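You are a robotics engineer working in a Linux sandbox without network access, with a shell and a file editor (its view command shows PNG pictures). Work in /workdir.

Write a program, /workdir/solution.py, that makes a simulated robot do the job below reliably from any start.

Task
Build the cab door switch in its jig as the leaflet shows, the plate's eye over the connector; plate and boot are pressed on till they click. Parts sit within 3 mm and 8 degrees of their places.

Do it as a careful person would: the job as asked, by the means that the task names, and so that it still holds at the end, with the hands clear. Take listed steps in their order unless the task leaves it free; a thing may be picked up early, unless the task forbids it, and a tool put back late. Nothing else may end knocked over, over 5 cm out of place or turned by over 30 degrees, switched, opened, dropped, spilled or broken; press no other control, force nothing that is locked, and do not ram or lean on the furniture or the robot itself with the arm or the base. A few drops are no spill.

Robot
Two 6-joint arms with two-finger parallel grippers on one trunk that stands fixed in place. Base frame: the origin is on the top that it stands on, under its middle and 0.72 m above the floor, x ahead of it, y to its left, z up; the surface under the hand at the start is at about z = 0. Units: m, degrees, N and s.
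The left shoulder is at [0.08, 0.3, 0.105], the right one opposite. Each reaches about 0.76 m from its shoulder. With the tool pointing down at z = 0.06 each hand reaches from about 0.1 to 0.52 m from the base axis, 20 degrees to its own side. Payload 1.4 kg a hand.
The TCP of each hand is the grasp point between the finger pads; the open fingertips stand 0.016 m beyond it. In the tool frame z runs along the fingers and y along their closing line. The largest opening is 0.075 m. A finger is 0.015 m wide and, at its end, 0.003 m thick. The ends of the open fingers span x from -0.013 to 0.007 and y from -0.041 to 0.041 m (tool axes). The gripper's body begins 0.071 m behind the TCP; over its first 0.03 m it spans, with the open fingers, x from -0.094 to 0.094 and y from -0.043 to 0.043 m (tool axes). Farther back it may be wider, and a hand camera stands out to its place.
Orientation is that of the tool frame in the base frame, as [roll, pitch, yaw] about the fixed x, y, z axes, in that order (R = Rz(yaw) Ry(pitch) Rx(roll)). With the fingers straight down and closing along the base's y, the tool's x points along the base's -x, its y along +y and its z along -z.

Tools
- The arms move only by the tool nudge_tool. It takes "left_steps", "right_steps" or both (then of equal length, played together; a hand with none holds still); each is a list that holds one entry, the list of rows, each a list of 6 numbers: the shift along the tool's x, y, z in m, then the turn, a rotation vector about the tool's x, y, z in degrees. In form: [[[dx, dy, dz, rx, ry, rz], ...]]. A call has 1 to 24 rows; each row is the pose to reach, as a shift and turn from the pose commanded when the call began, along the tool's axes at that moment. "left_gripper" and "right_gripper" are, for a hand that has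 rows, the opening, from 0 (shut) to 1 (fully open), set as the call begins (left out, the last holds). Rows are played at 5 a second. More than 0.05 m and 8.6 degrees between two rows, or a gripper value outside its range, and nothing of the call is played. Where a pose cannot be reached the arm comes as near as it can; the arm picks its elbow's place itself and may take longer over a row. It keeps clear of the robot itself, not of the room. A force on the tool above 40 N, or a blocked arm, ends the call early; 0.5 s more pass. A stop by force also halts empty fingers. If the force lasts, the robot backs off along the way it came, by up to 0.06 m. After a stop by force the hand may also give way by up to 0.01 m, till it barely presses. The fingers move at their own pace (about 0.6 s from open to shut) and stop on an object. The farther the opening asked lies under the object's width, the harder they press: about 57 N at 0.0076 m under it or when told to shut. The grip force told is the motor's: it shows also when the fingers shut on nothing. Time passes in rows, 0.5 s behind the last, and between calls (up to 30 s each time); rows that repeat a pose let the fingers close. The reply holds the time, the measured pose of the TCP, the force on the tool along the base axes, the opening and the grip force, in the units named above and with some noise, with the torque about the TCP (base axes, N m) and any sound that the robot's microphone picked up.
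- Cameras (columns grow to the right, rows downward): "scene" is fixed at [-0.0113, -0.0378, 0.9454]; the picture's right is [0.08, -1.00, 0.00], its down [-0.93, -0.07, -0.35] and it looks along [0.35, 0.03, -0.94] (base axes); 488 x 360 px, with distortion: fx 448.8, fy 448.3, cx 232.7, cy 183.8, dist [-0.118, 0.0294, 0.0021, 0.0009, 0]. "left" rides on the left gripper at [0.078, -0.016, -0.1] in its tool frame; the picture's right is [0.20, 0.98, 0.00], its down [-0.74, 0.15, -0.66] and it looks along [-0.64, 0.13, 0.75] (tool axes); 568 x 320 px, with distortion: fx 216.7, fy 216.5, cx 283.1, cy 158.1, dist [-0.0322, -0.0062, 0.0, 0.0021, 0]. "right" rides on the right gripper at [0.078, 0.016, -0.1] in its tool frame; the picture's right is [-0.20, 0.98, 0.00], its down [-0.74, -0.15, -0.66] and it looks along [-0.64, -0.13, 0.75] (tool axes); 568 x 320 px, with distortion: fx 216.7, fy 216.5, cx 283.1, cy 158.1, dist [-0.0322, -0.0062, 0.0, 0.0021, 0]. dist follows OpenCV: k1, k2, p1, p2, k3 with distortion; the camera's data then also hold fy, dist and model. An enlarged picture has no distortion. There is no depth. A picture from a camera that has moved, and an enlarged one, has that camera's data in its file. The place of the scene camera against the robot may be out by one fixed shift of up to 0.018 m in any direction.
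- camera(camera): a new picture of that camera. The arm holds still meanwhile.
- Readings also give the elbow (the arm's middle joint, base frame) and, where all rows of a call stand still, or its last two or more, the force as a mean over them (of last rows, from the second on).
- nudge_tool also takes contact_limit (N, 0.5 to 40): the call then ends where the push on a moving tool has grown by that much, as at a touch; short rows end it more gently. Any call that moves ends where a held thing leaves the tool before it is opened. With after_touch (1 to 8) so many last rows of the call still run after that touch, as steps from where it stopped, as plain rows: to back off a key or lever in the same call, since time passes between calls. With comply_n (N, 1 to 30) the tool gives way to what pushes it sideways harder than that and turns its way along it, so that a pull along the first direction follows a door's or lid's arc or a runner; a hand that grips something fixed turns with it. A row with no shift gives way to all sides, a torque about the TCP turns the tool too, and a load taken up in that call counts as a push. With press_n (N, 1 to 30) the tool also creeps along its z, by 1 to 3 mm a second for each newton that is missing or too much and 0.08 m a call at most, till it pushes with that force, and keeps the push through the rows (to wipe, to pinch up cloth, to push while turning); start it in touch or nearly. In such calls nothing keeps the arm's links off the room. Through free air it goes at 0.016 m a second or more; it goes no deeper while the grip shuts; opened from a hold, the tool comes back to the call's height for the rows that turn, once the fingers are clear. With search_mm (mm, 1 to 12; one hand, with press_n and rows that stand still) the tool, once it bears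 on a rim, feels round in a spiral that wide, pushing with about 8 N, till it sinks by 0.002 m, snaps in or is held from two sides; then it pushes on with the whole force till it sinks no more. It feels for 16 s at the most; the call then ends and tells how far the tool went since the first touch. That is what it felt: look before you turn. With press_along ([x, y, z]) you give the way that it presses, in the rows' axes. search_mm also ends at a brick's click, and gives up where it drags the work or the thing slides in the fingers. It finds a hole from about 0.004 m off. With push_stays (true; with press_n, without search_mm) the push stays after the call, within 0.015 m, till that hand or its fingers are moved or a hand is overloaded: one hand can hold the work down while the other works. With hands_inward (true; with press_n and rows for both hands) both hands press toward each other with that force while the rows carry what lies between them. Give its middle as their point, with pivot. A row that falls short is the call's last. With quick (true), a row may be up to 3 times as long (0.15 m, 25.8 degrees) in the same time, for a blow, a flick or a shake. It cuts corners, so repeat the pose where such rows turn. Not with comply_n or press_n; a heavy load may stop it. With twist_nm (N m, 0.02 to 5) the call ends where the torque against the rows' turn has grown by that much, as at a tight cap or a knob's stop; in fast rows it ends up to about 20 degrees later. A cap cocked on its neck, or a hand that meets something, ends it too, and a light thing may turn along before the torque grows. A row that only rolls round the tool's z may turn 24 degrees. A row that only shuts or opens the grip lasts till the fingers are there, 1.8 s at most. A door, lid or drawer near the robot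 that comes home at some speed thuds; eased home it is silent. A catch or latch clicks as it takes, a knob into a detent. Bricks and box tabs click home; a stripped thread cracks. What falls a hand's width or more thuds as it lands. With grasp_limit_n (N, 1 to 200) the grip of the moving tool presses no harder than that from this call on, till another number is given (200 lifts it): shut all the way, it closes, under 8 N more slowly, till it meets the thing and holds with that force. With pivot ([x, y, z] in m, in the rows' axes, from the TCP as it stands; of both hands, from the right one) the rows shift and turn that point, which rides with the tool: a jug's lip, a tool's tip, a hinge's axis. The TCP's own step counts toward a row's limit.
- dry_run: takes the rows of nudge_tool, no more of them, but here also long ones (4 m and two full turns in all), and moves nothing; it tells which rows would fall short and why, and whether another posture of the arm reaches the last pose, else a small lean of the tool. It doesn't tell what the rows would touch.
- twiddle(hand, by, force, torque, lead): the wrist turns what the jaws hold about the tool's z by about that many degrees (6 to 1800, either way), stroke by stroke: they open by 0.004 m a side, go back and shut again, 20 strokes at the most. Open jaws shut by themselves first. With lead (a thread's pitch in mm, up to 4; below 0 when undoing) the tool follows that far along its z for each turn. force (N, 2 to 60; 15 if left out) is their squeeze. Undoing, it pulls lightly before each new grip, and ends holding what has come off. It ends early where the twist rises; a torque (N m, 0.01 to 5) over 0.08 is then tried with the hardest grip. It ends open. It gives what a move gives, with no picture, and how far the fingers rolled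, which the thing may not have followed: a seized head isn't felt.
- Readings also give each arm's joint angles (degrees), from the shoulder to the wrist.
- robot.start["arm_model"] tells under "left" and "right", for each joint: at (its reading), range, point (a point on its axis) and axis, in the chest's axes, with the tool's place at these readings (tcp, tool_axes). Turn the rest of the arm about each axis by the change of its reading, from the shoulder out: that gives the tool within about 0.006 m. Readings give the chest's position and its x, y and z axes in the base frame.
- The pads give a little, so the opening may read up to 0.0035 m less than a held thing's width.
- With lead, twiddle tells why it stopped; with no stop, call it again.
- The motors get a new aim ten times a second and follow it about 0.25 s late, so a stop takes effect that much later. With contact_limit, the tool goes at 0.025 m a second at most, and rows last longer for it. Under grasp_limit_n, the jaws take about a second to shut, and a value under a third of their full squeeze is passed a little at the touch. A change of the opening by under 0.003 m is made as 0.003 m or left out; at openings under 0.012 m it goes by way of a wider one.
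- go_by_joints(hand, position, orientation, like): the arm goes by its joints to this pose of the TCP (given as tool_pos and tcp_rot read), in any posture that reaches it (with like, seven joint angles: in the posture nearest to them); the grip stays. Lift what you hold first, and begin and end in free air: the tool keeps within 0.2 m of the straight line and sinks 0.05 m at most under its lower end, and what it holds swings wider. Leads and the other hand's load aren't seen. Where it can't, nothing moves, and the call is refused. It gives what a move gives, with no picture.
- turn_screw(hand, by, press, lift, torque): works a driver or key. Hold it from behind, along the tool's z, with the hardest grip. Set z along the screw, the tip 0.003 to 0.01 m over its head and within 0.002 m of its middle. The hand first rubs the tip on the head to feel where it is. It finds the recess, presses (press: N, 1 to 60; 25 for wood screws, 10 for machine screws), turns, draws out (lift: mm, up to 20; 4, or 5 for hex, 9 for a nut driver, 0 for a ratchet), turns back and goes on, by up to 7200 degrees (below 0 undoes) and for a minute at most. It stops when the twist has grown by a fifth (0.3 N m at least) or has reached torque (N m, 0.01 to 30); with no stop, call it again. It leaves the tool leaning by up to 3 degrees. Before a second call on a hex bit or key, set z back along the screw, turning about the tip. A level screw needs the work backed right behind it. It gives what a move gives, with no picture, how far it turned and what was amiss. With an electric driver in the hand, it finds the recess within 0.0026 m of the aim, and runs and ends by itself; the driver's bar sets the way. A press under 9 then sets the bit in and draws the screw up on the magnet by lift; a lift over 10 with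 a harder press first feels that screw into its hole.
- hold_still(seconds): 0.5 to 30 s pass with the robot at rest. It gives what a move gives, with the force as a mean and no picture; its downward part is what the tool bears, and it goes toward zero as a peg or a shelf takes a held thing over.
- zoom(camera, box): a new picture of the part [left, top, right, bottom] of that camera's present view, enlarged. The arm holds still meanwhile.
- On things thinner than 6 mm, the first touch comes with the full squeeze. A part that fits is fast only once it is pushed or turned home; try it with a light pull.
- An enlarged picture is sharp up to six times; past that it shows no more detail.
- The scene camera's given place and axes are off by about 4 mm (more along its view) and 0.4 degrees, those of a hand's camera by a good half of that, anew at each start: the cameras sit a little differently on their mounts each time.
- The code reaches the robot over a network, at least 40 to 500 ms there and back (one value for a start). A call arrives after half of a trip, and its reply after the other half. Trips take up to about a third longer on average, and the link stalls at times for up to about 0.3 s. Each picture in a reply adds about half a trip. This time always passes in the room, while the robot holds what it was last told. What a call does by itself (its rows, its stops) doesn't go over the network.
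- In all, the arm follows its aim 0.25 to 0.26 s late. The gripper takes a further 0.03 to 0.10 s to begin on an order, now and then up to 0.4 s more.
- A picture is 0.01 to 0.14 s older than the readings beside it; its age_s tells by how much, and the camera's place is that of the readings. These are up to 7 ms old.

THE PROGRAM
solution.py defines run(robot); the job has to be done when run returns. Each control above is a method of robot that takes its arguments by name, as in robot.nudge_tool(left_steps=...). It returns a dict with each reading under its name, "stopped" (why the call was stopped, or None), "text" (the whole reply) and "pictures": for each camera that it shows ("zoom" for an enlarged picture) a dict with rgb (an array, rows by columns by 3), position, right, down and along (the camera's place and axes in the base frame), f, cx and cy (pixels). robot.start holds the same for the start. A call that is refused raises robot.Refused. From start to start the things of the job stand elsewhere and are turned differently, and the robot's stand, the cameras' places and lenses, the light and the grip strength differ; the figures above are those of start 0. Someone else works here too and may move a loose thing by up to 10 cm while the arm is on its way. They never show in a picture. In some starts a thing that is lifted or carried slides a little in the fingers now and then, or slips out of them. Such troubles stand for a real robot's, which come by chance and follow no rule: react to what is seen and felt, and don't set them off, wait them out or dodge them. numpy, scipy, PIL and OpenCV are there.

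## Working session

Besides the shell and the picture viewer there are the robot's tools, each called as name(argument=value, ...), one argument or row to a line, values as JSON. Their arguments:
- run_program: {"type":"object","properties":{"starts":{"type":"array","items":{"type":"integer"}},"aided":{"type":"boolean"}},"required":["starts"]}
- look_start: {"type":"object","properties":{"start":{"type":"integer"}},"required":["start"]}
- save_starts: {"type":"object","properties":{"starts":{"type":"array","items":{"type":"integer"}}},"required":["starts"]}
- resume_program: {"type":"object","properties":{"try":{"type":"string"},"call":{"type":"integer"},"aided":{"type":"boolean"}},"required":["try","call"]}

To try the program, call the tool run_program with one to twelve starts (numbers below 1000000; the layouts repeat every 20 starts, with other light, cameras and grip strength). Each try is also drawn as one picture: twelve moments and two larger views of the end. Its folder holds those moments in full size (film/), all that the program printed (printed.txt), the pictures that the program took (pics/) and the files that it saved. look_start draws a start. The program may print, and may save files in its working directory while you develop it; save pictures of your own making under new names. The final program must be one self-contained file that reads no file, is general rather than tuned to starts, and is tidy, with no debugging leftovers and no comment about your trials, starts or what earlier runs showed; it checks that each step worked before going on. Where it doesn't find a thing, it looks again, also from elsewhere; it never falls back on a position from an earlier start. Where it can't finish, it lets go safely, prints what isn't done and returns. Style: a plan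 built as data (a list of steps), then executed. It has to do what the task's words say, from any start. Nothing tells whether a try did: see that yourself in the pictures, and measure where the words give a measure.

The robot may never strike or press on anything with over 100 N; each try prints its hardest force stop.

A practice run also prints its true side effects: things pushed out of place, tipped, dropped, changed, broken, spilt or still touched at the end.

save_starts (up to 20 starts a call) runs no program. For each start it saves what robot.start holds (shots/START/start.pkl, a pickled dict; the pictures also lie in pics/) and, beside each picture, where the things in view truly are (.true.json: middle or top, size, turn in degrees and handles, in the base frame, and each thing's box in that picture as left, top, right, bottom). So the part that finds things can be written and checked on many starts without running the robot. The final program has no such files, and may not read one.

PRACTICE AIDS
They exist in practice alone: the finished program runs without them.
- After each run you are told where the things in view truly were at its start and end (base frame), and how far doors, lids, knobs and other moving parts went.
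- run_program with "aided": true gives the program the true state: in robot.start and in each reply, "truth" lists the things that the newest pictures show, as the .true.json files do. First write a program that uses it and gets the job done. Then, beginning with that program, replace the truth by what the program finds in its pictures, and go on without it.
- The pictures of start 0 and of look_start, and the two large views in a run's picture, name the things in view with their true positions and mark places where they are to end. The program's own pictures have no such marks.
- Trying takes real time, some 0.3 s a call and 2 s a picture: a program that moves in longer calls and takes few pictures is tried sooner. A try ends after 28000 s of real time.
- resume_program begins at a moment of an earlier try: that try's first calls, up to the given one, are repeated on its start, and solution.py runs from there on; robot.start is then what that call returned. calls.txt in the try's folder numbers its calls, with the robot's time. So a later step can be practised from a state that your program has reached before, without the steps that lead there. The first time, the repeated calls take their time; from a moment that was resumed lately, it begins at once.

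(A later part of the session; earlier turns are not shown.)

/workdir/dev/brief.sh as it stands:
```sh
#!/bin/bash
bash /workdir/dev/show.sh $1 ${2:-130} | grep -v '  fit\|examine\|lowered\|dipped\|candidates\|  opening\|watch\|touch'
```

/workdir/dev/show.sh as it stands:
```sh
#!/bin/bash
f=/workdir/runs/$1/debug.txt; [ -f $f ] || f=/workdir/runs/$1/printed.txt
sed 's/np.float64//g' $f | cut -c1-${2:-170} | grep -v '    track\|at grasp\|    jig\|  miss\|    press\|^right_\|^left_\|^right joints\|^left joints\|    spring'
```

run_program(
  starts=[231,232,233,234,235,236,237,238,239,240,241,242],
  aided=true,
)

```text
start 231: the program ran to its end; ended at 504 s after 309 calls; force stops 0; side effects: none; picture: runs/033_start231/film.png
truly, at the start (base frame, m): brown switch housing middle [0.157, -0.163, 0.018], turned -129.0 degrees; coil spring middle [0.345, -0.048, 0.013], turned 171.0 degrees; white plunger middle [0.283, 0.194, 0.015], turned -152.0 degrees; steel switch plate middle [0.228, -0.019, 0.01], turned 111.0 degrees; black rubber boot middle [0.351, -0.12, 0.011], turned -136.0 degrees; boot tip middle [0.338, 0.26, 0.018], slid to 0.0 (shut 0.0, open 0.004); boot tip middle [0.328, 0.33, 0.018], slid to 0.0 (shut 0.0, open 0.004); grey switch cover middle [0.351, 0.256, 0.008], turned -16.0 degrees; grey switch cover middle [0.342, 0.331, 0.008], turned 6.0 degrees; red thumb screw middle [0.368, 0.44, 0.024], turned -90.0 degrees; grey switch cover middle [0.241, 0.258, 0.008], turned 11.0 degrees; grey switch cover middle [0.232, 0.323, 0.008], turned -10.0 degrees; red thumb screw middle [0.368, 0.48, 0.024], turned -90.0 degrees; small kit board middle [0.288, 0.145, 0.011], turned -90.0 degrees; screw holder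 middle [0.368, 0.5, 0.008], turned -90.0 degrees; red thumb screw middle [0.368, 0.52, 0.024], turned -90.0 degrees
truly, at the end (base frame, m): brown switch housing middle [0.268, 0.012, 0.03], turned -90.0 degrees; steel switch plate middle [0.268, 0.002, 0.047], turned -90.0 degrees; black rubber boot middle [0.268, 0.02, 0.061], turned -135.0 degrees; grey switch cover middle [0.232, 0.323, 0.008], turned -10.0 degrees; grey switch cover middle [0.241, 0.258, 0.008], turned 11.0 degrees; boot tip middle [0.328, 0.33, 0.018], slid to 0.0 (shut 0.0, open 0.004); grey switch cover middle [0.342, 0.331, 0.008], turned 6.0 degrees; boot tip middle [0.338, 0.26, 0.018], slid to 0.0 (shut 0.0, open 0.004); grey switch cover middle [0.351, 0.256, 0.008], turned -16.0 degrees; red thumb screw middle [0.368, 0.44, 0.024], turned -90.0 degrees; red thumb screw middle [0.368, 0.48, 0.024], turned -90.0 degrees; small kit board middle [0.288, 0.145, 0.011], turned -90.0 degrees; screw holder middle [0.368, 0.5, 0.008], turned -90.0 degrees; red thumb screw middle [0.368, 0.52, 0.024], turned -90.0 degrees; leaflet middle [0.537, 0.5, 0.133], turned -90.0 degrees; blue door switch middle [0.227, 0.691, 0.018], turned -90.0 degrees
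truly, parts that move: boot tip slides from 0 (shut) to 4 (open) mm: 0 at the start, 0 to 0 on the way, 0 at the end
EXC 0 troubles 0 The switch is built.
calls 310 pics 100 cpu 88

start 232: the program ran to its end; ended at 599 s after 379 calls; force stops 0; side effects: none; picture: runs/033_start232/film.png
truly, at the start (base frame, m): brown switch housing middle [0.197, -0.151, 0.018], turned 81.0 degrees; coil spring middle [0.3, -0.094, 0.013], turned -131.0 degrees; white plunger middle [0.309, 0.071, 0.015], turned 145.0 degrees; steel switch plate middle [0.282, -0.009, 0.009], turned 17.0 degrees; black rubber boot middle [0.208, -0.081, 0.011], turned 165.0 degrees; grey switch cover middle [0.301, 0.256, 0.008], turned -16.0 degrees; grey switch cover middle [0.292, 0.331, 0.008], turned 6.0 degrees; red thumb screw middle [0.318, 0.44, 0.024], turned -90.0 degrees; red thumb screw middle [0.318, 0.48, 0.024], turned -90.0 degrees; leaflet middle [0.487, 0.5, 0.133], turned -90.0 degrees; grey switch cover middle [0.191, 0.258, 0.008], turned 11.0 degrees; screw holder middle [0.318, 0.5, 0.008], turned -90.0 degrees; grey switch cover middle [0.182, 0.323, 0.008], turned -10.0 degrees; small kit board middle [0.238, 0.145, 0.011], turned -90.0 degrees; red thumb screw middle [0.318, 0.52, 0.024], turned -90.0 degrees; leaflet middle [0.484, -0.011, 0.133], turned -92.0 degrees
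truly, at the end (base frame, m): brown switch housing middle [0.218, 0.012, 0.03], turned -90.0 degrees; steel switch plate middle [0.218, 0.002, 0.047], turned -89.0 degrees; black rubber boot middle [0.218, 0.02, 0.061], turned -166.0 degrees; grey switch cover middle [0.182, 0.323, 0.008], turned -10.0 degrees; grey switch cover middle [0.292, 0.331, 0.008], turned 6.0 degrees; grey switch cover middle [0.191, 0.258, 0.008], turned 11.0 degrees; grey switch cover middle [0.301, 0.256, 0.008], turned -16.0 degrees; red thumb screw middle [0.318, 0.44, 0.024], turned -90.0 degrees; red thumb screw middle [0.318, 0.48, 0.024], turned -90.0 degrees; small kit board middle [0.238, 0.145, 0.011], turned -90.0 degrees; screw holder middle [0.318, 0.5, 0.008], turned -90.0 degrees; red thumb screw middle [0.318, 0.52, 0.024], turned -90.0 degrees; leaflet middle [0.487, 0.5, 0.133], turned -90.0 degrees; blue door switch middle [0.265, 0.691, 0.018], turned -90.0 degrees; switch carrier middle [0.243, 0.7, 0.008], turned -90.0 degrees; blue door switch middle [0.309, 0.691, 0.018], turned -90.0 degrees
truly, parts that move: boot tip slides from 0 (shut) to 4 (open) mm: 0 at the start, 0 to 0 on the way, 0 at the end
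EXC 0 troubles 1 The switch is built.
calls 380 pics 126 cpu 135

start 233: the program ran to its end; ended at 494 s after 320 calls; force stops 0; side effects: none; picture: runs/033_start233/film.png
truly, at the start (base frame, m): brown switch housing middle [0.187, -0.074, 0.018], turned 124.0 degrees; coil spring middle [0.278, -0.008, 0.013], turned 36.0 degrees; white plunger middle [0.228, -0.13, 0.015], turned 38.0 degrees; steel switch plate middle [0.273, 0.237, 0.006], turned 113.0 degrees; black rubber boot middle [0.289, 0.057, 0.011], turned -8.0 degrees; boot tip middle [0.256, 0.288, 0.018], slid to 0.0 (shut 0.0, open 0.004); grey switch cover middle [0.268, 0.283, 0.008], turned -22.0 degrees; boot tip middle [0.278, 0.38, 0.018], slid to 0.0 (shut 0.0, open 0.004); grey switch cover middle [0.292, 0.381, 0.008], turned 6.0 degrees; grey switch cover middle [0.191, 0.308, 0.008], turned 11.0 degrees; grey switch cover middle [0.182, 0.373, 0.008], turned -10.0 degrees; boot tip middle [0.168, 0.375, 0.018], slid to 0.0 (shut 0.0, open 0.004); small kit board middle [0.195, 0.179, 0.011], turned -96.0 degrees; red thumb screw middle [0.318, 0.49, 0.024], turned -90.0 degrees; red thumb screw middle [0.318, 0.53, 0.024], turned -90.0 degrees; screw holder middle [0.318, 0.55, 0.008], turned -90.0 degrees
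truly, at the end (base frame, m): brown switch housing middle [0.218, 0.062, 0.03], turned -90.0 degrees; coil spring middle [0.218, 0.071, 0.031], turned 33.0 degrees; steel switch plate middle [0.218, 0.052, 0.047], turned -90.0 degrees; black rubber boot middle [0.218, 0.07, 0.061], turned 6.0 degrees; boot tip middle [0.178, 0.305, 0.018], slid to 0.0 (shut 0.0, open 0.004); boot tip middle [0.256, 0.288, 0.018], slid to 0.0 (shut 0.0, open 0.004); boot tip middle [0.168, 0.375, 0.018], slid to 0.0 (shut 0.0, open 0.004); grey switch cover middle [0.191, 0.308, 0.008], turned 11.0 degrees; boot tip middle [0.278, 0.38, 0.018], slid to 0.0 (shut 0.0, open 0.004); grey switch cover middle [0.182, 0.373, 0.008], turned -10.0 degrees; grey switch cover middle [0.268, 0.283, 0.008], turned -22.0 degrees; grey switch cover middle [0.292, 0.381, 0.008], turned 6.0 degrees; small kit board middle [0.195, 0.179, 0.011], turned -96.0 degrees; red thumb screw middle [0.318, 0.49, 0.024], turned -90.0 degrees; red thumb screw middle [0.318, 0.53, 0.024], turned -90.0 degrees; screw holder middle [0.318, 0.55, 0.008], turned -90.0 degrees
truly, parts that move: boot tip slides from 0 (shut) to 4 (open) mm: 0 at the start, 0 to 0 on the way, 0 at the end
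EXC 0 troubles 0 The switch is built.
calls 321 pics 103 cpu 87

start 234: the program ran to its end; ended at 558 s after 378 calls; force stops 0; side effects: none; picture: runs/033_start234/film.png
truly, at the start (base frame, m): brown switch housing middle [0.159, -0.106, 0.018], turned 60.0 degrees; coil spring middle [0.252, 0.0, 0.023], turned -90.0 degrees; white plunger middle [0.1, 0.099, 0.015], turned 118.0 degrees; steel switch plate middle [0.106, 0.011, 0.006], turned -147.0 degrees; black rubber boot middle [0.233, -0.105, 0.011], turned -44.0 degrees; boot tip middle [0.288, 0.26, 0.018], slid to 0.0 (shut 0.0, open 0.004); grey switch cover middle [0.301, 0.256, 0.008], turned -16.0 degrees; boot tip middle [0.278, 0.33, 0.018], slid to 0.0 (shut 0.0, open 0.004); grey switch cover middle [0.292, 0.331, 0.008], turned 6.0 degrees; small kit board middle [0.238, 0.145, 0.011], turned -90.0 degrees; leaflet middle [0.406, -0.102, 0.133], turned -90.0 degrees; grey switch cover middle [0.191, 0.258, 0.008], turned 11.0 degrees; red thumb screw middle [0.318, 0.44, 0.024], turned -90.0 degrees; grey switch cover middle [0.182, 0.323, 0.008], turned -10.0 degrees; red thumb screw middle [0.318, 0.48, 0.024], turned -90.0 degrees; leaflet middle [0.487, 0.5, 0.133], turned -90.0 degrees
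truly, at the end (base frame, m): brown switch housing middle [0.218, 0.012, 0.03], turned -90.0 degrees; steel switch plate middle [0.218, 0.002, 0.047], turned -89.0 degrees; black rubber boot middle [0.218, 0.02, 0.061], turned -44.0 degrees; boot tip middle [0.278, 0.33, 0.018], slid to 0.0 (shut 0.0, open 0.004); grey switch cover middle [0.182, 0.323, 0.008], turned -10.0 degrees; grey switch cover middle [0.292, 0.331, 0.008], turned 6.0 degrees; boot tip middle [0.288, 0.26, 0.018], slid to 0.0 (shut 0.0, open 0.004); grey switch cover middle [0.301, 0.256, 0.008], turned -16.0 degrees; red thumb screw middle [0.318, 0.44, 0.024], turned -90.0 degrees; red thumb screw middle [0.318, 0.48, 0.024], turned -90.0 degrees; small kit board middle [0.238, 0.145, 0.011], turned -90.0 degrees; screw holder middle [0.318, 0.5, 0.008], turned -90.0 degrees; red thumb screw middle [0.318, 0.52, 0.024], turned -90.0 degrees; leaflet middle [0.406, -0.102, 0.133], turned -90.0 degrees; leaflet middle [0.487, 0.5, 0.133], turned -90.0 degrees; blue door switch middle [0.221, 0.691, 0.018], turned -90.0 degrees
truly, parts that move: boot tip slides from 0 (shut) to 4 (open) mm: 0 at the start, 0 to 0 on the way, 0 at the end
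EXC 0 troubles 2 The switch is built.
calls 379 pics 115 cpu 106

start 235: the program ran to its end; ended at 521 s after 315 calls; force stops 0; side effects: none; picture: runs/033_start235/film.png
truly, at the start (base frame, m): brown switch housing middle [0.227, 0.099, 0.018], turned -75.0 degrees; coil spring middle [0.207, 0.04, 0.013], turned 28.0 degrees; white plunger middle [0.402, 0.021, 0.015], turned -163.0 degrees; steel switch plate middle [0.406, -0.046, 0.006], turned 94.0 degrees; black rubber boot middle [0.302, -0.092, 0.011], turned 58.0 degrees; boot tip middle [0.388, 0.26, 0.018], slid to 0.0 (shut 0.0, open 0.004); boot tip middle [0.378, 0.33, 0.018], slid to 0.0 (shut 0.0, open 0.004); grey switch cover middle [0.401, 0.256, 0.008], turned -16.0 degrees; grey switch cover middle [0.392, 0.331, 0.008], turned 6.0 degrees; grey switch cover middle [0.291, 0.258, 0.008], turned 11.0 degrees; grey switch cover middle [0.282, 0.323, 0.008], turned -10.0 degrees; boot tip middle [0.268, 0.325, 0.018], slid to 0.0 (shut 0.0, open 0.004); red thumb screw middle [0.418, 0.44, 0.024], turned -90.0 degrees; small kit board middle [0.338, 0.145, 0.011], turned -90.0 degrees; red thumb screw middle [0.418, 0.48, 0.024], turned -90.0 degrees; screw holder middle [0.418, 0.5, 0.008], turned -90.0 degrees
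truly, at the end (base frame, m): brown switch housing middle [0.318, 0.012, 0.03], turned -90.0 degrees; white plunger middle [0.318, 0.02, 0.052], turned -167.0 degrees; steel switch plate middle [0.318, 0.002, 0.047], turned -91.0 degrees; black rubber boot middle [0.318, 0.02, 0.061], turned 92.0 degrees; boot tip middle [0.268, 0.325, 0.018], slid to 0.0 (shut 0.0, open 0.004); grey switch cover middle [0.282, 0.323, 0.008], turned -10.0 degrees; grey switch cover middle [0.291, 0.258, 0.008], turned 11.0 degrees; boot tip middle [0.378, 0.33, 0.018], slid to 0.0 (shut 0.0, open 0.004); grey switch cover middle [0.392, 0.331, 0.008], turned 6.0 degrees; boot tip middle [0.388, 0.26, 0.018], slid to 0.0 (shut 0.0, open 0.004); grey switch cover middle [0.401, 0.256, 0.008], turned -16.0 degrees; red thumb screw middle [0.418, 0.44, 0.024], turned -90.0 degrees; small kit board middle [0.338, 0.145, 0.011], turned -90.0 degrees; red thumb screw middle [0.418, 0.48, 0.024], turned -90.0 degrees; screw holder middle [0.418, 0.5, 0.008], turned -90.0 degrees; red thumb screw middle [0.418, 0.52, 0.024], turned -90.0 degrees
truly, parts that move: boot tip slides from 0 (shut) to 4 (open) mm: 0 at the start, 0 to 0 on the way, 0 at the end
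EXC 0 troubles 0 The switch is built.
calls 316 pics 103 cpu 86

start 236: the program ran to its end; ended at 397 s after 281 calls; force stops 0; side effects: none; picture: runs/033_start236/film.png
truly, at the start (base frame, m): brown switch housing middle [0.187, -0.143, 0.018], turned -101.0 degrees; coil spring middle [0.245, -0.128, 0.013], turned -120.0 degrees; white plunger middle [0.226, 0.004, 0.015], turned -22.0 degrees; steel switch plate middle [0.368, 0.181, 0.006], turned -131.0 degrees; black rubber boot middle [0.384, -0.01, 0.011], turned -52.0 degrees; boot tip middle [0.378, 0.28, 0.018], slid to 0.0 (shut 0.0, open 0.004); grey switch cover middle [0.392, 0.281, 0.008], turned 6.0 degrees; boot tip middle [0.403, 0.231, 0.018], slid to 0.0 (shut 0.0, open 0.004); red thumb screw middle [0.418, 0.39, 0.024], turned -90.0 degrees; grey switch cover middle [0.416, 0.226, 0.008], turned -22.0 degrees; red thumb screw middle [0.418, 0.43, 0.024], turned -90.0 degrees; grey switch cover middle [0.282, 0.273, 0.008], turned -10.0 degrees; grey switch cover middle [0.291, 0.208, 0.008], turned 11.0 degrees; screw holder middle [0.418, 0.45, 0.008], turned -90.0 degrees; red thumb screw middle [0.418, 0.47, 0.024], turned -90.0 degrees; small kit board middle [0.342, 0.122, 0.011], turned -96.0 degrees
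truly, at the end (base frame, m): brown switch housing middle [0.318, -0.038, 0.03], turned -90.0 degrees; steel switch plate middle [0.318, -0.048, 0.047], turned -90.0 degrees; black rubber boot middle [0.318, -0.03, 0.061], turned -67.0 degrees; grey switch cover middle [0.282, 0.273, 0.008], turned -10.0 degrees; grey switch cover middle [0.291, 0.208, 0.008], turned 11.0 degrees; boot tip middle [0.378, 0.28, 0.018], slid to 0.0 (shut 0.0, open 0.004); grey switch cover middle [0.392, 0.281, 0.008], turned 6.0 degrees; red thumb screw middle [0.418, 0.39, 0.024], turned -90.0 degrees; red thumb screw middle [0.418, 0.43, 0.024], turned -90.0 degrees; boot tip middle [0.403, 0.231, 0.018], slid to 0.0 (shut 0.0, open 0.004); grey switch cover middle [0.416, 0.226, 0.008], turned -22.0 degrees; red thumb screw middle [0.418, 0.47, 0.024], turned -90.0 degrees; screw holder middle [0.418, 0.45, 0.008], turned -90.0 degrees; small kit board middle [0.342, 0.122, 0.011], turned -96.0 degrees; blue door switch middle [0.277, 0.641, 0.018], turned -90.0 degrees; switch plunger middle [0.321, 0.655, 0.038], slid to 0.0 (shut 0.0, open 0.008)
truly, parts that move: boot tip slides from 0 (shut) to 4 (open) mm: 0 at the start, 0 to 0 on the way, 0 at the end; switch plunger slides from 0 (shut) to 8 (open) mm: 0 at the start, 0 to 0 on the way, 0 at the end
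EXC 0 troubles 0 The switch is built.
calls 282 pics 94 cpu 78

start 237: the program ran to its end; ended at 563 s after 337 calls; force stops 0; side effects: none; picture: runs/033_start237/film.png
truly, at the start (base frame, m): brown switch housing middle [0.443, -0.083, 0.018], turned 110.0 degrees; coil spring middle [0.446, 0.207, 0.013], turned 52.0 degrees; white plunger middle [0.329, -0.077, 0.015], turned 20.0 degrees; steel switch plate middle [0.226, 0.161, 0.006], turned 63.0 degrees; black rubber boot middle [0.242, 0.035, 0.011], turned -25.0 degrees; boot tip middle [0.388, 0.31, 0.018], slid to 0.0 (shut 0.0, open 0.004); grey switch cover middle [0.401, 0.306, 0.008], turned -16.0 degrees; boot tip middle [0.378, 0.38, 0.018], slid to 0.0 (shut 0.0, open 0.004); grey switch cover middle [0.392, 0.381, 0.008], turned 6.0 degrees; grey switch cover middle [0.291, 0.308, 0.008], turned 11.0 degrees; small kit board middle [0.338, 0.195, 0.011], turned -90.0 degrees; grey switch cover middle [0.282, 0.373, 0.008], turned -10.0 degrees; red thumb screw middle [0.418, 0.49, 0.024], turned -90.0 degrees; red thumb screw middle [0.418, 0.53, 0.024], turned -90.0 degrees; screw holder middle [0.418, 0.55, 0.008], turned -90.0 degrees; red thumb screw middle [0.418, 0.57, 0.024], turned -90.0 degrees
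truly, at the end (base frame, m): brown switch housing middle [0.318, 0.062, 0.03], turned -90.0 degrees; coil spring middle [0.318, 0.071, 0.031], turned 34.0 degrees; steel switch plate middle [0.318, 0.052, 0.047], turned -91.0 degrees; black rubber boot middle [0.318, 0.07, 0.061], turned 14.0 degrees; grey switch cover middle [0.282, 0.373, 0.008], turned -10.0 degrees; grey switch cover middle [0.291, 0.308, 0.008], turned 11.0 degrees; boot tip middle [0.378, 0.38, 0.018], slid to 0.0 (shut 0.0, open 0.004); boot tip middle [0.388, 0.31, 0.018], slid to 0.0 (shut 0.0, open 0.004); grey switch cover middle [0.392, 0.381, 0.008], turned 6.0 degrees; small kit board middle [0.338, 0.195, 0.011], turned -90.0 degrees; grey switch cover middle [0.401, 0.306, 0.008], turned -16.0 degrees; red thumb screw middle [0.418, 0.49, 0.024], turned -90.0 degrees; red thumb screw middle [0.418, 0.53, 0.024], turned -90.0 degrees; screw holder middle [0.418, 0.55, 0.008], turned -90.0 degrees; red thumb screw middle [0.418, 0.57, 0.024], turned -90.0 degrees; leaflet middle [0.587, 0.55, 0.133], turned -90.0 degrees
truly, parts that move: boot tip slides from 0 (shut) to 4 (open) mm: 0 at the start, 0 to 0 on the way, 0 at the end
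EXC 0 troubles 3 The switch is built.
calls 338 pics 104 cpu 86

start 238: the program ran to its end; ended at 868 s after 559 calls; force stops 0; side effects: none; picture: runs/033_start238/film.png
truly, at the start (base frame, m): brown switch housing middle [0.14, -0.025, 0.018], turned -141.0 degrees; coil spring middle [0.254, 0.259, 0.013], turned 91.0 degrees; white plunger middle [0.308, -0.038, 0.015], turned -96.0 degrees; steel switch plate middle [0.196, 0.061, 0.006], turned -158.0 degrees; black rubber boot middle [0.267, -0.117, 0.011], turned -5.0 degrees; boot tip middle [0.338, 0.31, 0.018], slid to 0.0 (shut 0.0, open 0.004); grey switch cover middle [0.351, 0.306, 0.008], turned -16.0 degrees; boot tip middle [0.328, 0.38, 0.018], slid to 0.0 (shut 0.0, open 0.004); grey switch cover middle [0.342, 0.381, 0.008], turned 6.0 degrees; small kit board middle [0.288, 0.195, 0.011], turned -90.0 degrees; grey switch cover middle [0.241, 0.308, 0.008], turned 11.0 degrees; grey switch cover middle [0.232, 0.373, 0.008], turned -10.0 degrees; red thumb screw middle [0.368, 0.49, 0.024], turned -90.0 degrees; red thumb screw middle [0.368, 0.53, 0.024], turned -90.0 degrees; screw holder middle [0.368, 0.55, 0.008], turned -90.0 degrees; red thumb screw middle [0.368, 0.57, 0.024], turned -90.0 degrees
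truly, at the end (base frame, m): brown switch housing middle [0.268, 0.062, 0.03], turned -90.0 degrees; white plunger middle [0.268, 0.07, 0.052], turned -96.0 degrees; steel switch plate middle [0.268, 0.052, 0.047], turned -90.0 degrees; black rubber boot middle [0.163, 0.158, 0.011], turned 157.0 degrees; grey switch cover middle [0.241, 0.308, 0.008], turned 11.0 degrees; grey switch cover middle [0.232, 0.373, 0.008], turned -10.0 degrees; boot tip middle [0.328, 0.38, 0.018], slid to 0.0 (shut 0.0, open 0.004); boot tip middle [0.338, 0.31, 0.018], slid to 0.0 (shut 0.0, open 0.004); grey switch cover middle [0.342, 0.381, 0.008], turned 6.0 degrees; grey switch cover middle [0.351, 0.306, 0.008], turned -16.0 degrees; small kit board middle [0.288, 0.195, 0.011], turned -90.0 degrees; red thumb screw middle [0.368, 0.49, 0.024], turned -90.0 degrees; red thumb screw middle [0.368, 0.53, 0.024], turned -90.0 degrees; screw holder middle [0.368, 0.55, 0.008], turned -90.0 degrees; red thumb screw middle [0.368, 0.57, 0.024], turned -90.0 degrees; leaflet middle [0.537, 0.55, 0.133], turned -90.0 degrees
truly, parts that move: boot tip slides from 0 (shut) to 4 (open) mm: 0 at the start, 0 to 0 on the way, 0 at the end
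EXC 0 troubles 10 Not done: put the boot on; press the boot till it clicks; ta
calls 560 pics 151 cpu 128

start 239: the program ran to its end; ended at 412 s after 270 calls; force stops 0; side effects: none; picture: runs/033_start239/film.png
truly, at the start (base frame, m): brown switch housing middle [0.301, 0.081, 0.018], turned 7.0 degrees; coil spring middle [0.397, 0.099, 0.023], turned 20.0 degrees; white plunger middle [0.391, -0.045, 0.015], turned 87.0 degrees; steel switch plate middle [0.283, 0.151, 0.006], turned -136.0 degrees; black rubber boot middle [0.31, -0.154, 0.011], turned -70.0 degrees; boot tip middle [0.378, 0.28, 0.018], slid to 0.0 (shut 0.0, open 0.004); grey switch cover middle [0.392, 0.281, 0.008], turned 6.0 degrees; red thumb screw middle [0.418, 0.39, 0.024], turned -90.0 degrees; boot tip middle [0.325, 0.198, 0.018], slid to 0.0 (shut 0.0, open 0.004); grey switch cover middle [0.339, 0.196, 0.008], turned -9.0 degrees; red thumb screw middle [0.418, 0.43, 0.024], turned -90.0 degrees; grey switch cover middle [0.282, 0.273, 0.008], turned -10.0 degrees; screw holder middle [0.418, 0.45, 0.008], turned -90.0 degrees; red thumb screw middle [0.418, 0.47, 0.024], turned -90.0 degrees; grey switch cover middle [0.23, 0.185, 0.008], turned 18.0 degrees; leaflet middle [0.587, 0.45, 0.133], turned -90.0 degrees
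truly, at the end (base frame, m): brown switch housing middle [0.318, -0.038, 0.03], turned -90.0 degrees; coil spring middle [0.319, -0.03, 0.031], turned 47.0 degrees; white plunger middle [0.318, -0.03, 0.052], turned 144.0 degrees; steel switch plate middle [0.318, -0.048, 0.047], turned -91.0 degrees; black rubber boot middle [0.318, -0.03, 0.061], turned 15.0 degrees; grey switch cover middle [0.282, 0.273, 0.008], turned -10.0 degrees; grey switch cover middle [0.23, 0.185, 0.008], turned 18.0 degrees; boot tip middle [0.378, 0.28, 0.018], slid to 0.0 (shut 0.0, open 0.004); boot tip middle [0.325, 0.198, 0.018], slid to 0.0 (shut 0.0, open 0.004); grey switch cover middle [0.392, 0.281, 0.008], turned 6.0 degrees; grey switch cover middle [0.339, 0.196, 0.008], turned -9.0 degrees; red thumb screw middle [0.418, 0.39, 0.024], turned -90.0 degrees; red thumb screw middle [0.418, 0.43, 0.024], turned -90.0 degrees; red thumb screw middle [0.418, 0.47, 0.024], turned -90.0 degrees; screw holder middle [0.418, 0.45, 0.008], turned -90.0 degrees; small kit board middle [0.401, 0.083, 0.011], turned -84.0 degrees
truly, parts that move: boot tip slides from 0 (shut) to 4 (open) mm: 0 at the start, 0 to 0 on the way, 0 at the end
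EXC 0 troubles 0 The switch is built.
calls 271 pics 88 cpu 91

start 240: the program ran to its end; ended at 423 s after 277 calls; force stops 0; side effects: none; picture: runs/033_start240/film.png
truly, at the start (base frame, m): brown switch housing middle [0.293, -0.046, 0.018], turned -62.0 degrees; coil spring middle [0.441, 0.177, 0.013], turned -111.0 degrees; white plunger middle [0.44, 0.074, 0.015], turned -130.0 degrees; steel switch plate middle [0.186, -0.009, 0.006], turned -108.0 degrees; black rubber boot middle [0.169, -0.113, 0.011], turned -22.0 degrees; boot tip middle [0.388, 0.31, 0.018], slid to 0.0 (shut 0.0, open 0.004); grey switch cover middle [0.401, 0.306, 0.008], turned -16.0 degrees; boot tip middle [0.378, 0.38, 0.018], slid to 0.0 (shut 0.0, open 0.004); grey switch cover middle [0.392, 0.381, 0.008], turned 6.0 degrees; grey switch cover middle [0.291, 0.308, 0.008], turned 11.0 degrees; boot tip middle [0.278, 0.305, 0.018], slid to 0.0 (shut 0.0, open 0.004); small kit board middle [0.338, 0.195, 0.011], turned -90.0 degrees; grey switch cover middle [0.282, 0.373, 0.008], turned -10.0 degrees; red thumb screw middle [0.418, 0.49, 0.024], turned -90.0 degrees; red thumb screw middle [0.418, 0.53, 0.024], turned -90.0 degrees; screw holder middle [0.418, 0.55, 0.008], turned -90.0 degrees
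truly, at the end (base frame, m): brown switch housing middle [0.318, 0.062, 0.03], turned -90.0 degrees; coil spring middle [0.318, 0.071, 0.031], turned -68.0 degrees; white plunger middle [0.318, 0.07, 0.052], turned -86.0 degrees; steel switch plate middle [0.317, 0.052, 0.047], turned -91.0 degrees; black rubber boot middle [0.318, 0.07, 0.061], turned 26.0 degrees; grey switch cover middle [0.282, 0.373, 0.008], turned -10.0 degrees; grey switch cover middle [0.291, 0.308, 0.008], turned 11.0 degrees; boot tip middle [0.378, 0.38, 0.018], slid to 0.0 (shut 0.0, open 0.004); boot tip middle [0.388, 0.31, 0.018], slid to 0.0 (shut 0.0, open 0.004); grey switch cover middle [0.392, 0.381, 0.008], turned 6.0 degrees; small kit board middle [0.338, 0.195, 0.011], turned -90.0 degrees; grey switch cover middle [0.401, 0.306, 0.008], turned -16.0 degrees; red thumb screw middle [0.418, 0.49, 0.024], turned -90.0 degrees; red thumb screw middle [0.418, 0.53, 0.024], turned -90.0 degrees; screw holder middle [0.418, 0.55, 0.008], turned -90.0 degrees; red thumb screw middle [0.418, 0.57, 0.024], turned -90.0 degrees
truly, parts that move: boot tip slides from 0 (shut) to 4 (open) mm: 0 at the start, 0 to 0 on the way, 0 at the end
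EXC 0 troubles 0 The switch is built.
calls 278 pics 93 cpu 67

start 241: the program ran to its end; ended at 471 s after 311 calls; force stops 0; side effects: none; picture: runs/033_start241/film.png
truly, at the start (base frame, m): brown switch housing middle [0.428, 0.032, 0.018], turned 155.0 degrees; coil spring middle [0.444, 0.199, 0.013], turned 51.0 degrees; white plunger middle [0.351, -0.123, 0.015], turned 57.0 degrees; steel switch plate middle [0.304, 0.185, 0.009], turned 45.0 degrees; black rubber boot middle [0.364, -0.178, 0.011], turned 117.0 degrees; boot tip middle [0.388, 0.31, 0.018], slid to 0.0 (shut 0.0, open 0.004); grey switch cover middle [0.401, 0.306, 0.008], turned -16.0 degrees; boot tip middle [0.378, 0.38, 0.018], slid to 0.0 (shut 0.0, open 0.004); grey switch cover middle [0.392, 0.381, 0.008], turned 6.0 degrees; small kit board middle [0.335, 0.228, 0.011], turned -75.0 degrees; grey switch cover middle [0.291, 0.308, 0.008], turned 11.0 degrees; grey switch cover middle [0.282, 0.373, 0.008], turned -10.0 degrees; red thumb screw middle [0.418, 0.49, 0.024], turned -90.0 degrees; red thumb screw middle [0.418, 0.53, 0.024], turned -90.0 degrees; screw holder middle [0.418, 0.55, 0.008], turned -90.0 degrees; red thumb screw middle [0.418, 0.57, 0.024], turned -90.0 degrees
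truly, at the end (base frame, m): brown switch housing middle [0.318, 0.062, 0.03], turned -90.0 degrees; coil spring middle [0.318, 0.07, 0.031], turned 33.0 degrees; steel switch plate middle [0.318, 0.052, 0.047], turned -90.0 degrees; black rubber boot middle [0.318, 0.07, 0.061], turned 160.0 degrees; grey switch cover middle [0.282, 0.373, 0.008], turned -10.0 degrees; grey switch cover middle [0.291, 0.308, 0.008], turned 11.0 degrees; small kit board middle [0.335, 0.229, 0.011], turned -75.0 degrees; boot tip middle [0.378, 0.38, 0.018], slid to 0.0 (shut 0.0, open 0.004); boot tip middle [0.388, 0.31, 0.018], slid to 0.0 (shut 0.0, open 0.004); grey switch cover middle [0.392, 0.381, 0.008], turned 6.0 degrees; grey switch cover middle [0.401, 0.306, 0.008], turned -16.0 degrees; red thumb screw middle [0.418, 0.49, 0.024], turned -90.0 degrees; red thumb screw middle [0.418, 0.53, 0.024], turned -90.0 degrees; screw holder middle [0.418, 0.55, 0.008], turned -90.0 degrees; red thumb screw middle [0.418, 0.57, 0.024], turned -90.0 degrees; leaflet middle [0.587, 0.55, 0.133], turned -90.0 degrees
truly, parts that move: boot tip slides from 0 (shut) to 4 (open) mm: 0 at the start, 0 to 0 on the way, 0 at the end
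EXC 0 troubles 0 The switch is built.
calls 312 pics 97 cpu 89

start 242: the program ran to its end; ended at 472 s after 307 calls; force stops 0; side effects: none; picture: runs/033_start242/film.png
truly, at the start (base frame, m): coil spring middle [0.292, -0.096, 0.013], turned 55.0 degrees; white plunger middle [0.242, -0.111, 0.015], turned 25.0 degrees; steel switch plate middle [0.338, 0.216, 0.006], turned -37.0 degrees; black rubber boot middle [0.178, -0.207, 0.011], turned 109.0 degrees; boot tip middle [0.377, 0.268, 0.018], slid to 0.0 (shut 0.0, open 0.004); grey switch cover middle [0.39, 0.266, 0.008], turned -7.0 degrees; boot tip middle [0.328, 0.33, 0.018], slid to 0.0 (shut 0.0, open 0.004); grey switch cover middle [0.342, 0.331, 0.008], turned 6.0 degrees; grey switch cover middle [0.282, 0.251, 0.008], turned 20.0 degrees; red thumb screw middle [0.368, 0.44, 0.024], turned -90.0 degrees; grey switch cover middle [0.232, 0.323, 0.008], turned -10.0 degrees; red thumb screw middle [0.368, 0.48, 0.024], turned -90.0 degrees; small kit board middle [0.288, 0.145, 0.011], turned -90.0 degrees; screw holder middle [0.368, 0.5, 0.008], turned -90.0 degrees; red thumb screw middle [0.368, 0.52, 0.024], turned -90.0 degrees; leaflet middle [0.537, 0.5, 0.133], turned -90.0 degrees
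truly, at the end (base frame, m): brown switch housing middle [0.268, 0.012, 0.03], turned -90.0 degrees; steel switch plate middle [0.268, 0.002, 0.047], turned -91.0 degrees; black rubber boot middle [0.268, 0.02, 0.061], turned 75.0 degrees; grey switch cover middle [0.232, 0.323, 0.008], turned -10.0 degrees; boot tip middle [0.328, 0.33, 0.018], slid to 0.0 (shut 0.0, open 0.004); grey switch cover middle [0.282, 0.251, 0.008], turned 20.0 degrees; grey switch cover middle [0.342, 0.331, 0.008], turned 6.0 degrees; boot tip middle [0.377, 0.268, 0.018], slid to 0.0 (shut 0.0, open 0.004); red thumb screw middle [0.368, 0.44, 0.024], turned -90.0 degrees; grey switch cover middle [0.39, 0.266, 0.008], turned -7.0 degrees; red thumb screw middle [0.368, 0.48, 0.024], turned -90.0 degrees; small kit board middle [0.288, 0.145, 0.011], turned -90.0 degrees; screw holder middle [0.368, 0.5, 0.008], turned -90.0 degrees; red thumb screw middle [0.368, 0.52, 0.024], turned -90.0 degrees; leaflet middle [0.537, 0.5, 0.133], turned -90.0 degrees; leaflet middle [0.498, -0.072, 0.133], turned -96.0 degrees
truly, parts that move: boot tip slides from 0 (shut) to 4 (open) mm: 0 at the start, 0 to 0 on the way, 0 at the end
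EXC 0 troubles 1 The switch is built.
calls 308 pics 101 cpu 84
```

```bash
cd /workdir; bash dev/show.sh 033_start238 170 | sed -n '/put the boot on/,$p' | head -90; for s in 232 234 237 242; do echo == $s; bash dev/brief.sh 033_start$s 150 | grep '^  the\|^  no\|!!\|^grasp\|^set'; done
```

```text
put the boot on 317.6 340.0
  examine boot [(0.53, [270.0, -121.0, 1.0], 1, 4), (0.36, [266.0, -112.0, 14.0], 105, 115)]
  examine boot [(0.66, [268.0, -120.0, 2.0], 0, 0), (0.41, [269.0, -114.0, 11.0], 103, 78)]
grasp boot left 0.19 [ 268. -120.   23.] tilt 0 head -120
  opening 20.2 7.3
   !! left stopped in row 7 (left hand): the held thing left the tool; the commanded pose is now the measured one 
  the boot has slipped out of the fingers
  candidates boot [(0.62, [233.0, -14.0, 2.0], 1)]
  examine boot [(0.54, [238.0, -18.0, 15.0], 107, 43), (0.5, [230.0, -18.0, 7.0], 104, 121)]
  examine boot [(0.5, [238.0, -15.0, 10.0], 105, 79), (0.47, [234.0, -22.0, 8.0], 4, 4)]
grasp boot left 4.55 [231. -25.  23.] tilt 29 head -129
  the boot is no longer under the hand
  examine boot [(0.51, [239.0, -19.0, 7.0], 103, -59), (0.47, [233.0, -21.0, 14.0], 103, -100)]
  examine boot [(0.57, [239.0, -14.0, 1.0], 3, 0), (0.55, [233.0, -21.0, 14.0], 103, -100)]
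grasp boot right 0.18 [236. -16.  26.] tilt 12 head 60
  opening 20.5 7.7
  watch 1.87 [311. 217. 143.] 40
  fit boot 0.33 138 [(0.33), (0.11)] [  0.    1.5   3.3  14.2 -12.6   0.1]
  the boot cannot be made out in the fingers
set down boot 3.13 [365.  75.   0.] 60 0 from 0 pitch 11
  examine boot [(0.53, [371.0, 74.0, 2.0], 3, 64), (0.49, [364.0, 72.0, 12.0], 106, -161)]
  examine boot [(0.53, [364.0, 72.0, 12.0], 106, -161), (0.5, [368.0, 72.0, 8.0], 5, 59)]
grasp boot left 0.07 [368.  72.  29.] tilt 0 head -45
  opening 21.1 5.5
  watch 1.45 [140. -28. 142.] 40
  fit boot 0.41 172 [(0.41), (0.28)] [  1.   -1.3   5.7  -8.2 -11.   -0.1]
  the boot has moved too far in the fingers
set down boot 3.22 [365.  75.   0.] -90 0 from 3 pitch 14
  examine boot [(0.51, [372.0, 80.0, 3.0], 3, -94), (0.46, [363.0, 77.0, 18.0], 104, -162)]
  examine boot [(0.51, [364.0, 76.0, 6.0], 105, -179), (0.51, [369.0, 77.0, 8.0], 5, -95)]
grasp boot left 0.07 [369.  78.  29.] tilt 0 head -45
  opening 20.2 7.4
  watch 1.56 [175. -73. 117.] 28
  fit boot 0.38 175 [(0.38), (0.19)] [ 1.7 -1.2 -1.6 -1.8 -3.1 -0. ]
  dipped [-1.8  0.1  1.7  0.7 -1.3 -0. ] [-0.7  0.5  3.6]
  dipped [-4.4  2.  -0.1  1.4 -0.3  0. ] [-0.2 -0.3  6. ]
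  fit boot 0.46 169 [(0.46), (0.23)] [  0.1  -0.8   7.5  -8.3 -12.9  -0.2]
  the boot has moved too far in the fingers
set down boot 3.27 [365.  75.   0.] -90 0 from 6 pitch 16
  examine boot [(0.53, [372.0, 77.0, 2.0], 3, -94), (0.49, [367.0, 74.0, 12.0], 106, -156)]
  examine boot [(0.5, [369.0, 75.0, 8.0], 5, -95), (0.49, [367.0, 74.0, 12.0], 106, -156)]
grasp boot left 0.07 [369.  75.  29.] tilt 0 head -45
  opening 18.6 20.3
  watch 1.75 [ 369. -161.  151.] 28
  fit boot 0.5 201 [(0.5), (0.31)] [  4.4  -6.5  -5.3 -13.6  -6.5   0.1]
  the boot has moved too far in the fingers
set down boot 3.2 [365.  75.   0.] -90 0 from 0 pitch 18
  examine boot [(0.5, [371.0, 86.0, 4.0], 3, -94), (0.48, [367.0, 91.0, 9.0], 103, 138)]
  examine boot [(0.53, [368.0, 83.0, 8.0], 5, -99), (0.47, [362.0, 83.0, 18.0], 104, -161)]
grasp boot left 0.07 [368.  84.  29.] tilt 0 head -45
  opening 20.2 6.8
  watch 1.72 [140. -28. 142.] 40
  fit boot 0.37 180 [(0.37), (0.23)] [ -0.5  -0.6   4.   -9.5 -11.8  -0.1]
  the boot has moved too far in the fingers
set down boot 3.24 [365.  75.   0.] -90 0 from 3 pitch 16
  examine boot [(0.51, [368.0, 78.0, 11.0], 106, -156), (0.51, [373.0, 81.0, 3.0], 2, -94)]
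  examine boot [(0.56, [368.0, 78.0, 11.0], 106, -156), (0.52, [370.0, 78.0, 8.0], 5, -95)]
grasp boot left 0.07 [369.  79.  29.] tilt 0 head -45
  opening 19.2 15.7
  watch 1.48 [140. -28. 142.] 40
  fit boot 0.28 183 [(0.28), (0.17)] [ 1.9 -1.  -1.4 -1.1 -2.4 -0. ]
  the boot cannot be made out in the fingers
set down boot 3.12 [365.  75.   0.] -60 0 from 0 pitch 3
  examine boot [(0.55, [371.0, 78.0, 3.0], 3, -56), (0.53, [366.0, 81.0, 11.0], 103, 140)]
  examine boot [(0.51, [364.0, 75.0, 13.0], 106, -161), (0.5, [367.0, 75.0, 8.0], 5, -61)]
grasp boot left 0.07 [367.  75.  29.] tilt 0 head -45
  opening 20.2 7.4
  watch 1.5 [175. -73. 117.] 28
  fit boot 0.42 184 [(0.42), (0.22)] [  0.4  -1.4   3.9  -9.2 -13.3  -0.1]
  the boot has moved too far in the fingers
set down boot 3.22 [365.  75.   0.] -90 0 from 0 pitch 19
  examine boot [(0.51, [375.0, 79.0, 0.0], 6, -94), (0.48, [365.0, 78.0, 12.0], 105, -161)]
  examine boot [(0.54, [372.0, 76.0, 3.0], 9, -96), (0.53, [365.0, 78.0, 12.0], 105, -161)]
grasp boot left 0.08 [372.  76.  25.] tilt 0 head -60
  opening 20.5 7.9
  watch 1.57 [140. -28. 142.] 40
  fit boot 0.39 224 [(0.39), (0.33)] [  0.9  -1.1  -4.7 -15.4 -18.1  -0.1]
  the boot has moved too far in the fingers
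set down boot 3.34 [165. 150.   0.] -60 0 from 0 pitch 27
Not done: put the boot on; press the boot till it clicks; take the hands away.
== 232
grasp housing right 0.42 [ 197. -160.   38.] tilt 1 head -189
grasp spring right 0.06 [301. -94.  30.] tilt 0 head 45
grasp plunger left 0.07 [309.  72.  37.] tilt 0 head -45
grasp plate left 2.24 [266. -15.  23.] tilt 11 head 13
grasp boot right 0.49 [209. -81.  18.] tilt 0 head 15
   !! right stopped in row 9 (right hand): the held thing left the tool; the commanded pose is now the measured one 
  the boot has slipped out of the fingers
grasp boot right 0.09 [211. -13.  73.] tilt 0 head 60
== 234
  the housing is not where it was seen
grasp housing right 3.17 [ 124. -180.   41.] tilt 12 head 55
   !! right stopped in row 6 (right hand): the held thing left the tool; the commanded pose is now the measured one 
  the housing has slipped out of the fingers
grasp housing right 4.2 [ 124. -181.   41.] tilt 12 head 55
set down housing 3.27 [ 136. -107.    0.] 60 0 from 0 pitch 12
grasp housing right 0.24 [ 138. -106.   41.] tilt 0 head -210
grasp spring right 0.69 [249.  -0.  40.] tilt 12 head 0
grasp plunger left 0.06 [100.  99.  37.] tilt 0 head -75
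grasp plate left 1.05 [124.  24.  20.] tilt 25 head -147
grasp boot right 0.35 [ 233. -105.   19.] tilt 0 head 60
== 237
grasp housing right 0.34 [446. -87.  39.] tilt 12 head -70
grasp spring left 0.06 [449. 207.  27.] tilt 0 head -45
  the spring is no longer under the hand
  the spring is not where it was seen
grasp spring left 0.05 [408. 129.  28.] tilt 0 head -15
grasp plunger right 0.16 [327. -79.  37.] tilt 12 head 45
grasp plate left 1.92 [218. 147.  18.] tilt 1 head 63
grasp boot left 0.08 [242.  34.  22.] tilt 0 head -60
  the boot cannot be made out in the fingers
set down boot 3.14 [215. -25.   0.] -60 0 from 0 pitch 1
grasp boot left 0.1 [216. -25.  24.] tilt 0 head -45
== 242
  the housing is not where it was seen
grasp housing left 3.69 [149. 216.  39.] tilt 22 head -35
set down housing 3.21 [172. 129.   0.] -150 0 from 0 pitch 22
grasp housing left 0.12 [172. 125.  40.] tilt 0 head -60
grasp spring right 0.06 [295. -97.  29.] tilt 0 head 45
grasp plunger right 0.06 [ 244. -112.   35.] tilt 0 head 45
grasp plate left 0.22 [324. 226.  20.] tilt 0 head -37
grasp boot right 0.25 [ 180. -208.   19.] tilt 0 head 90
```

```bash
cd /workdir; cat tmp/r2.py tmp/pi.py dev/jobof.py dev/hist.py; python3 dev/hist.py 033_start238 2>&1 | tail -40
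```

```text
exec(open('/workdir/dev/fake.py').read())
import os
if "Job.put_in=_put_in" in open(f"/workdir/runs/{sys.argv[1]}/solution.py").read():
    _s=open(f"/workdir/runs/{sys.argv[1]}/solution.py").read(); exec(_s[_s.index("DROP_CHANCE=dict"):_s.index("Job.put_in=_put_in")+18])
name=sys.argv[1]; stop=int(sys.argv[2])
import io,contextlib
r=Replay(name); r.L=r.L[:stop+1]
J=[]
_init=Job.__init__
def init(s,robot): _init(s,robot); J.append(s)
Job.__init__=init
buf=io.StringIO()
try:
    with contextlib.redirect_stdout(buf): run(r)
except End as e: print(e)
job=J[0]
print(buf.getvalue()[-1500:])
def strip(job):
    for a in job.arms: a.robot=None; a.reply={k:v for k,v in a.reply.items() if k!='pictures'}
strip(job)
pickle.dump(job,open(f'/workdir/tmp/job_{name}_{stop}.pkl','wb'))
exec(open('/workdir/dev/fake.py').read())
# pi.py RUN i j k ... : pictures by call number
L=load(sys.argv[1]); idx=list(map(int,sys.argv[2:]))
cv2.imwrite('/workdir/tmp/a.png',tile([pic(L[i])['rgb'][:,:,::-1] for i in idx],3,[f"{i} {L[i]['kw']['camera']}" for i in idx]))
exec(open('/workdir/dev/fake.py').read())
def loadjob(name,stop):
    job=pickle.load(open(f'/workdir/tmp/job_{name}_{stop}.pkl','rb'))
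    P={p.name:p for p in PARTS}
    job.loose={P[p.name]:T for p,T in job.loose.items()}; job.built={P[p.name]:T for p,T in job.built.items()}
    job.clicked={P[p.name] for p in job.clicked}; job.known_prospects={}
    job.walls[0]=(TRUNK,np.eye(4))
    return job
def setarm(job,L,i):
    for a in job.arms:
        for e in L[i::-1]:
            if a.side+'_tool_pos' in e['r']: a.take(e['r']); a.aim=a.joints; break
def viewat(job,L,i):
    setarm(job,L,i); arm=job.arms[L[i]['kw']['camera']=='left']
    v=View(pic(L[i]),arm.tool@arm.mount); v.blockers=[arm.blocker()]
    return arm,v
def P(T): return (T[:3,3]/MM).round(1),round(angle(T[:3,2],Z)/DEG),round(bearing(T[:3,0])/DEG)
import sys,pickle,re,numpy as np
L=pickle.load(open(f'/workdir/runs/{sys.argv[1]}/log.pkl','rb'))
N={'brown switch housing':'H','coil spring':'S','white plunger':'P','steel switch plate':'T','black rubber boot':'B'}
last={}
lo=int(sys.argv[2]) if len(sys.argv)>2 else 0; hi=int(sys.argv[3]) if len(sys.argv)>3 else 9999
for i,e in enumerate(L):
    r=e['r']; out=[]
    for t in r.get('truth',[]):
        n=N.get(t['name'])
        if not n: continue
        v=np.r_[np.array(t['centre'])*1000,t['yaw'],t['tilt']]
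        if n not in last or np.abs(v-last[n])[[0,1,2,4]].max()>1.5: out.append(f"{n} {v.round(1).tolist()}"); last[n]=v
    txt=[l for l in r.get('text','').split('\n') if re.search('sound|heard|click|thud|slip|left the|stopp|block|short|sank|felt',l,re.I)]
    if (out or txt or r.get('stopped')) and lo<=i<=hi: print(i,r.get('clock',''),e['tag'],e['kw'].get('camera',''),*out,*[t[:200] for t in txt],r.get('stopped') or '')
333 519.7 nudge_tool  B [268.0, 70.0, 91.0, 91.0, 177.0] 
339 528.7 nudge_tool  B [267.0, 70.0, 129.0, 91.0, 178.0] 
343 540.8 nudge_tool  B [366.0, 77.0, 21.0, 30.0, 167.0] 
344 543.0 nudge_tool  B [366.0, 80.0, 11.0, 28.0, 179.0] 
365 567.1 nudge_tool  B [364.0, 81.0, 43.0, 28.0, 179.0] 
367 570.6 nudge_tool  B [266.0, 70.0, 89.0, 40.0, 177.0] 
372 578.7 nudge_tool  B [265.0, 72.0, 79.0, 41.0, 179.0] 
373 580.7 nudge_tool  P [268.0, 70.0, 52.0, -96.0, 2.0] B [263.0, 73.0, 78.0, 43.0, 174.0] 
374 582.0 nudge_tool  P [268.0, 70.0, 52.0, -96.0, 0.0] B [267.0, 71.0, 79.0, 42.0, 175.0] 
378 584.9 nudge_tool  B [269.0, 69.0, 115.0, 42.0, 171.0] 
382 596.4 nudge_tool  B [366.0, 77.0, 22.0, -18.0, 177.0] 
383 598.7 nudge_tool  B [366.0, 77.0, 11.0, -18.0, 180.0] 
404 623.5 nudge_tool  B [366.0, 78.0, 43.0, -18.0, 179.0] 
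406 627.0 nudge_tool  B [267.0, 73.0, 89.0, -35.0, 177.0] 
413 639.0 nudge_tool  B [266.0, 72.0, 122.0, -32.0, 178.0] 
418 653.2 nudge_tool  B [365.0, 82.0, 29.0, -61.0, 163.0] 
419 655.5 nudge_tool  B [365.0, 82.0, 13.0, -61.0, 162.0] 
420 656.7 nudge_tool  B [365.0, 85.0, 11.0, -62.0, 180.0] 
440 679.9 nudge_tool  B [364.0, 86.0, 43.0, -61.0, 180.0] 
442 683.5 nudge_tool  B [266.0, 71.0, 87.0, -54.0, 176.0] 
448 692.5 nudge_tool  B [266.0, 71.0, 120.0, -52.0, 178.0] 
452 704.8 nudge_tool  B [366.0, 76.0, 16.0, -112.0, 166.0] 
453 707.1 nudge_tool  B [367.0, 81.0, 11.0, -111.0, 179.0] 
474 732.4 nudge_tool  B [366.0, 82.0, 44.0, -111.0, 180.0] 
476 735.9 nudge_tool  B [267.0, 71.0, 89.0, -103.0, 176.0] 
482 744.9 nudge_tool  B [266.0, 71.0, 129.0, -103.0, 178.0] 
486 756.1 nudge_tool  B [364.0, 79.0, 24.0, -133.0, 176.0] 
487 758.6 nudge_tool  B [365.0, 77.0, 11.0, -133.0, 180.0] 
508 782.6 nudge_tool  B [365.0, 78.0, 43.0, -133.0, 180.0] 
510 786.2 nudge_tool  B [267.0, 70.0, 89.0, -123.0, 177.0] 
516 794.5 nudge_tool  B [267.0, 70.0, 125.0, -123.0, 178.0] 
520 806.1 nudge_tool  B [365.0, 77.0, 18.0, 177.0, 161.0] 
521 808.1 nudge_tool  B [366.0, 79.0, 11.0, 180.0, 178.0] 
522 809.4 nudge_tool  B [366.0, 80.0, 11.0, 180.0, 180.0] 
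542 833.4 nudge_tool  B [366.0, 81.0, 38.0, 176.0, 179.0] 
544 836.9 nudge_tool  B [266.0, 71.0, 84.0, -166.0, 176.0] 
550 846.2 nudge_tool  B [265.0, 71.0, 121.0, -166.0, 177.0] 
554 857.5 nudge_tool  B [164.0, 151.0, 23.0, 168.0, 152.0] 
555 859.6 nudge_tool  B [165.0, 152.0, 13.0, 167.0, 153.0] 
556 860.9 nudge_tool  B [163.0, 158.0, 11.0, 157.0, 180.0] 
```

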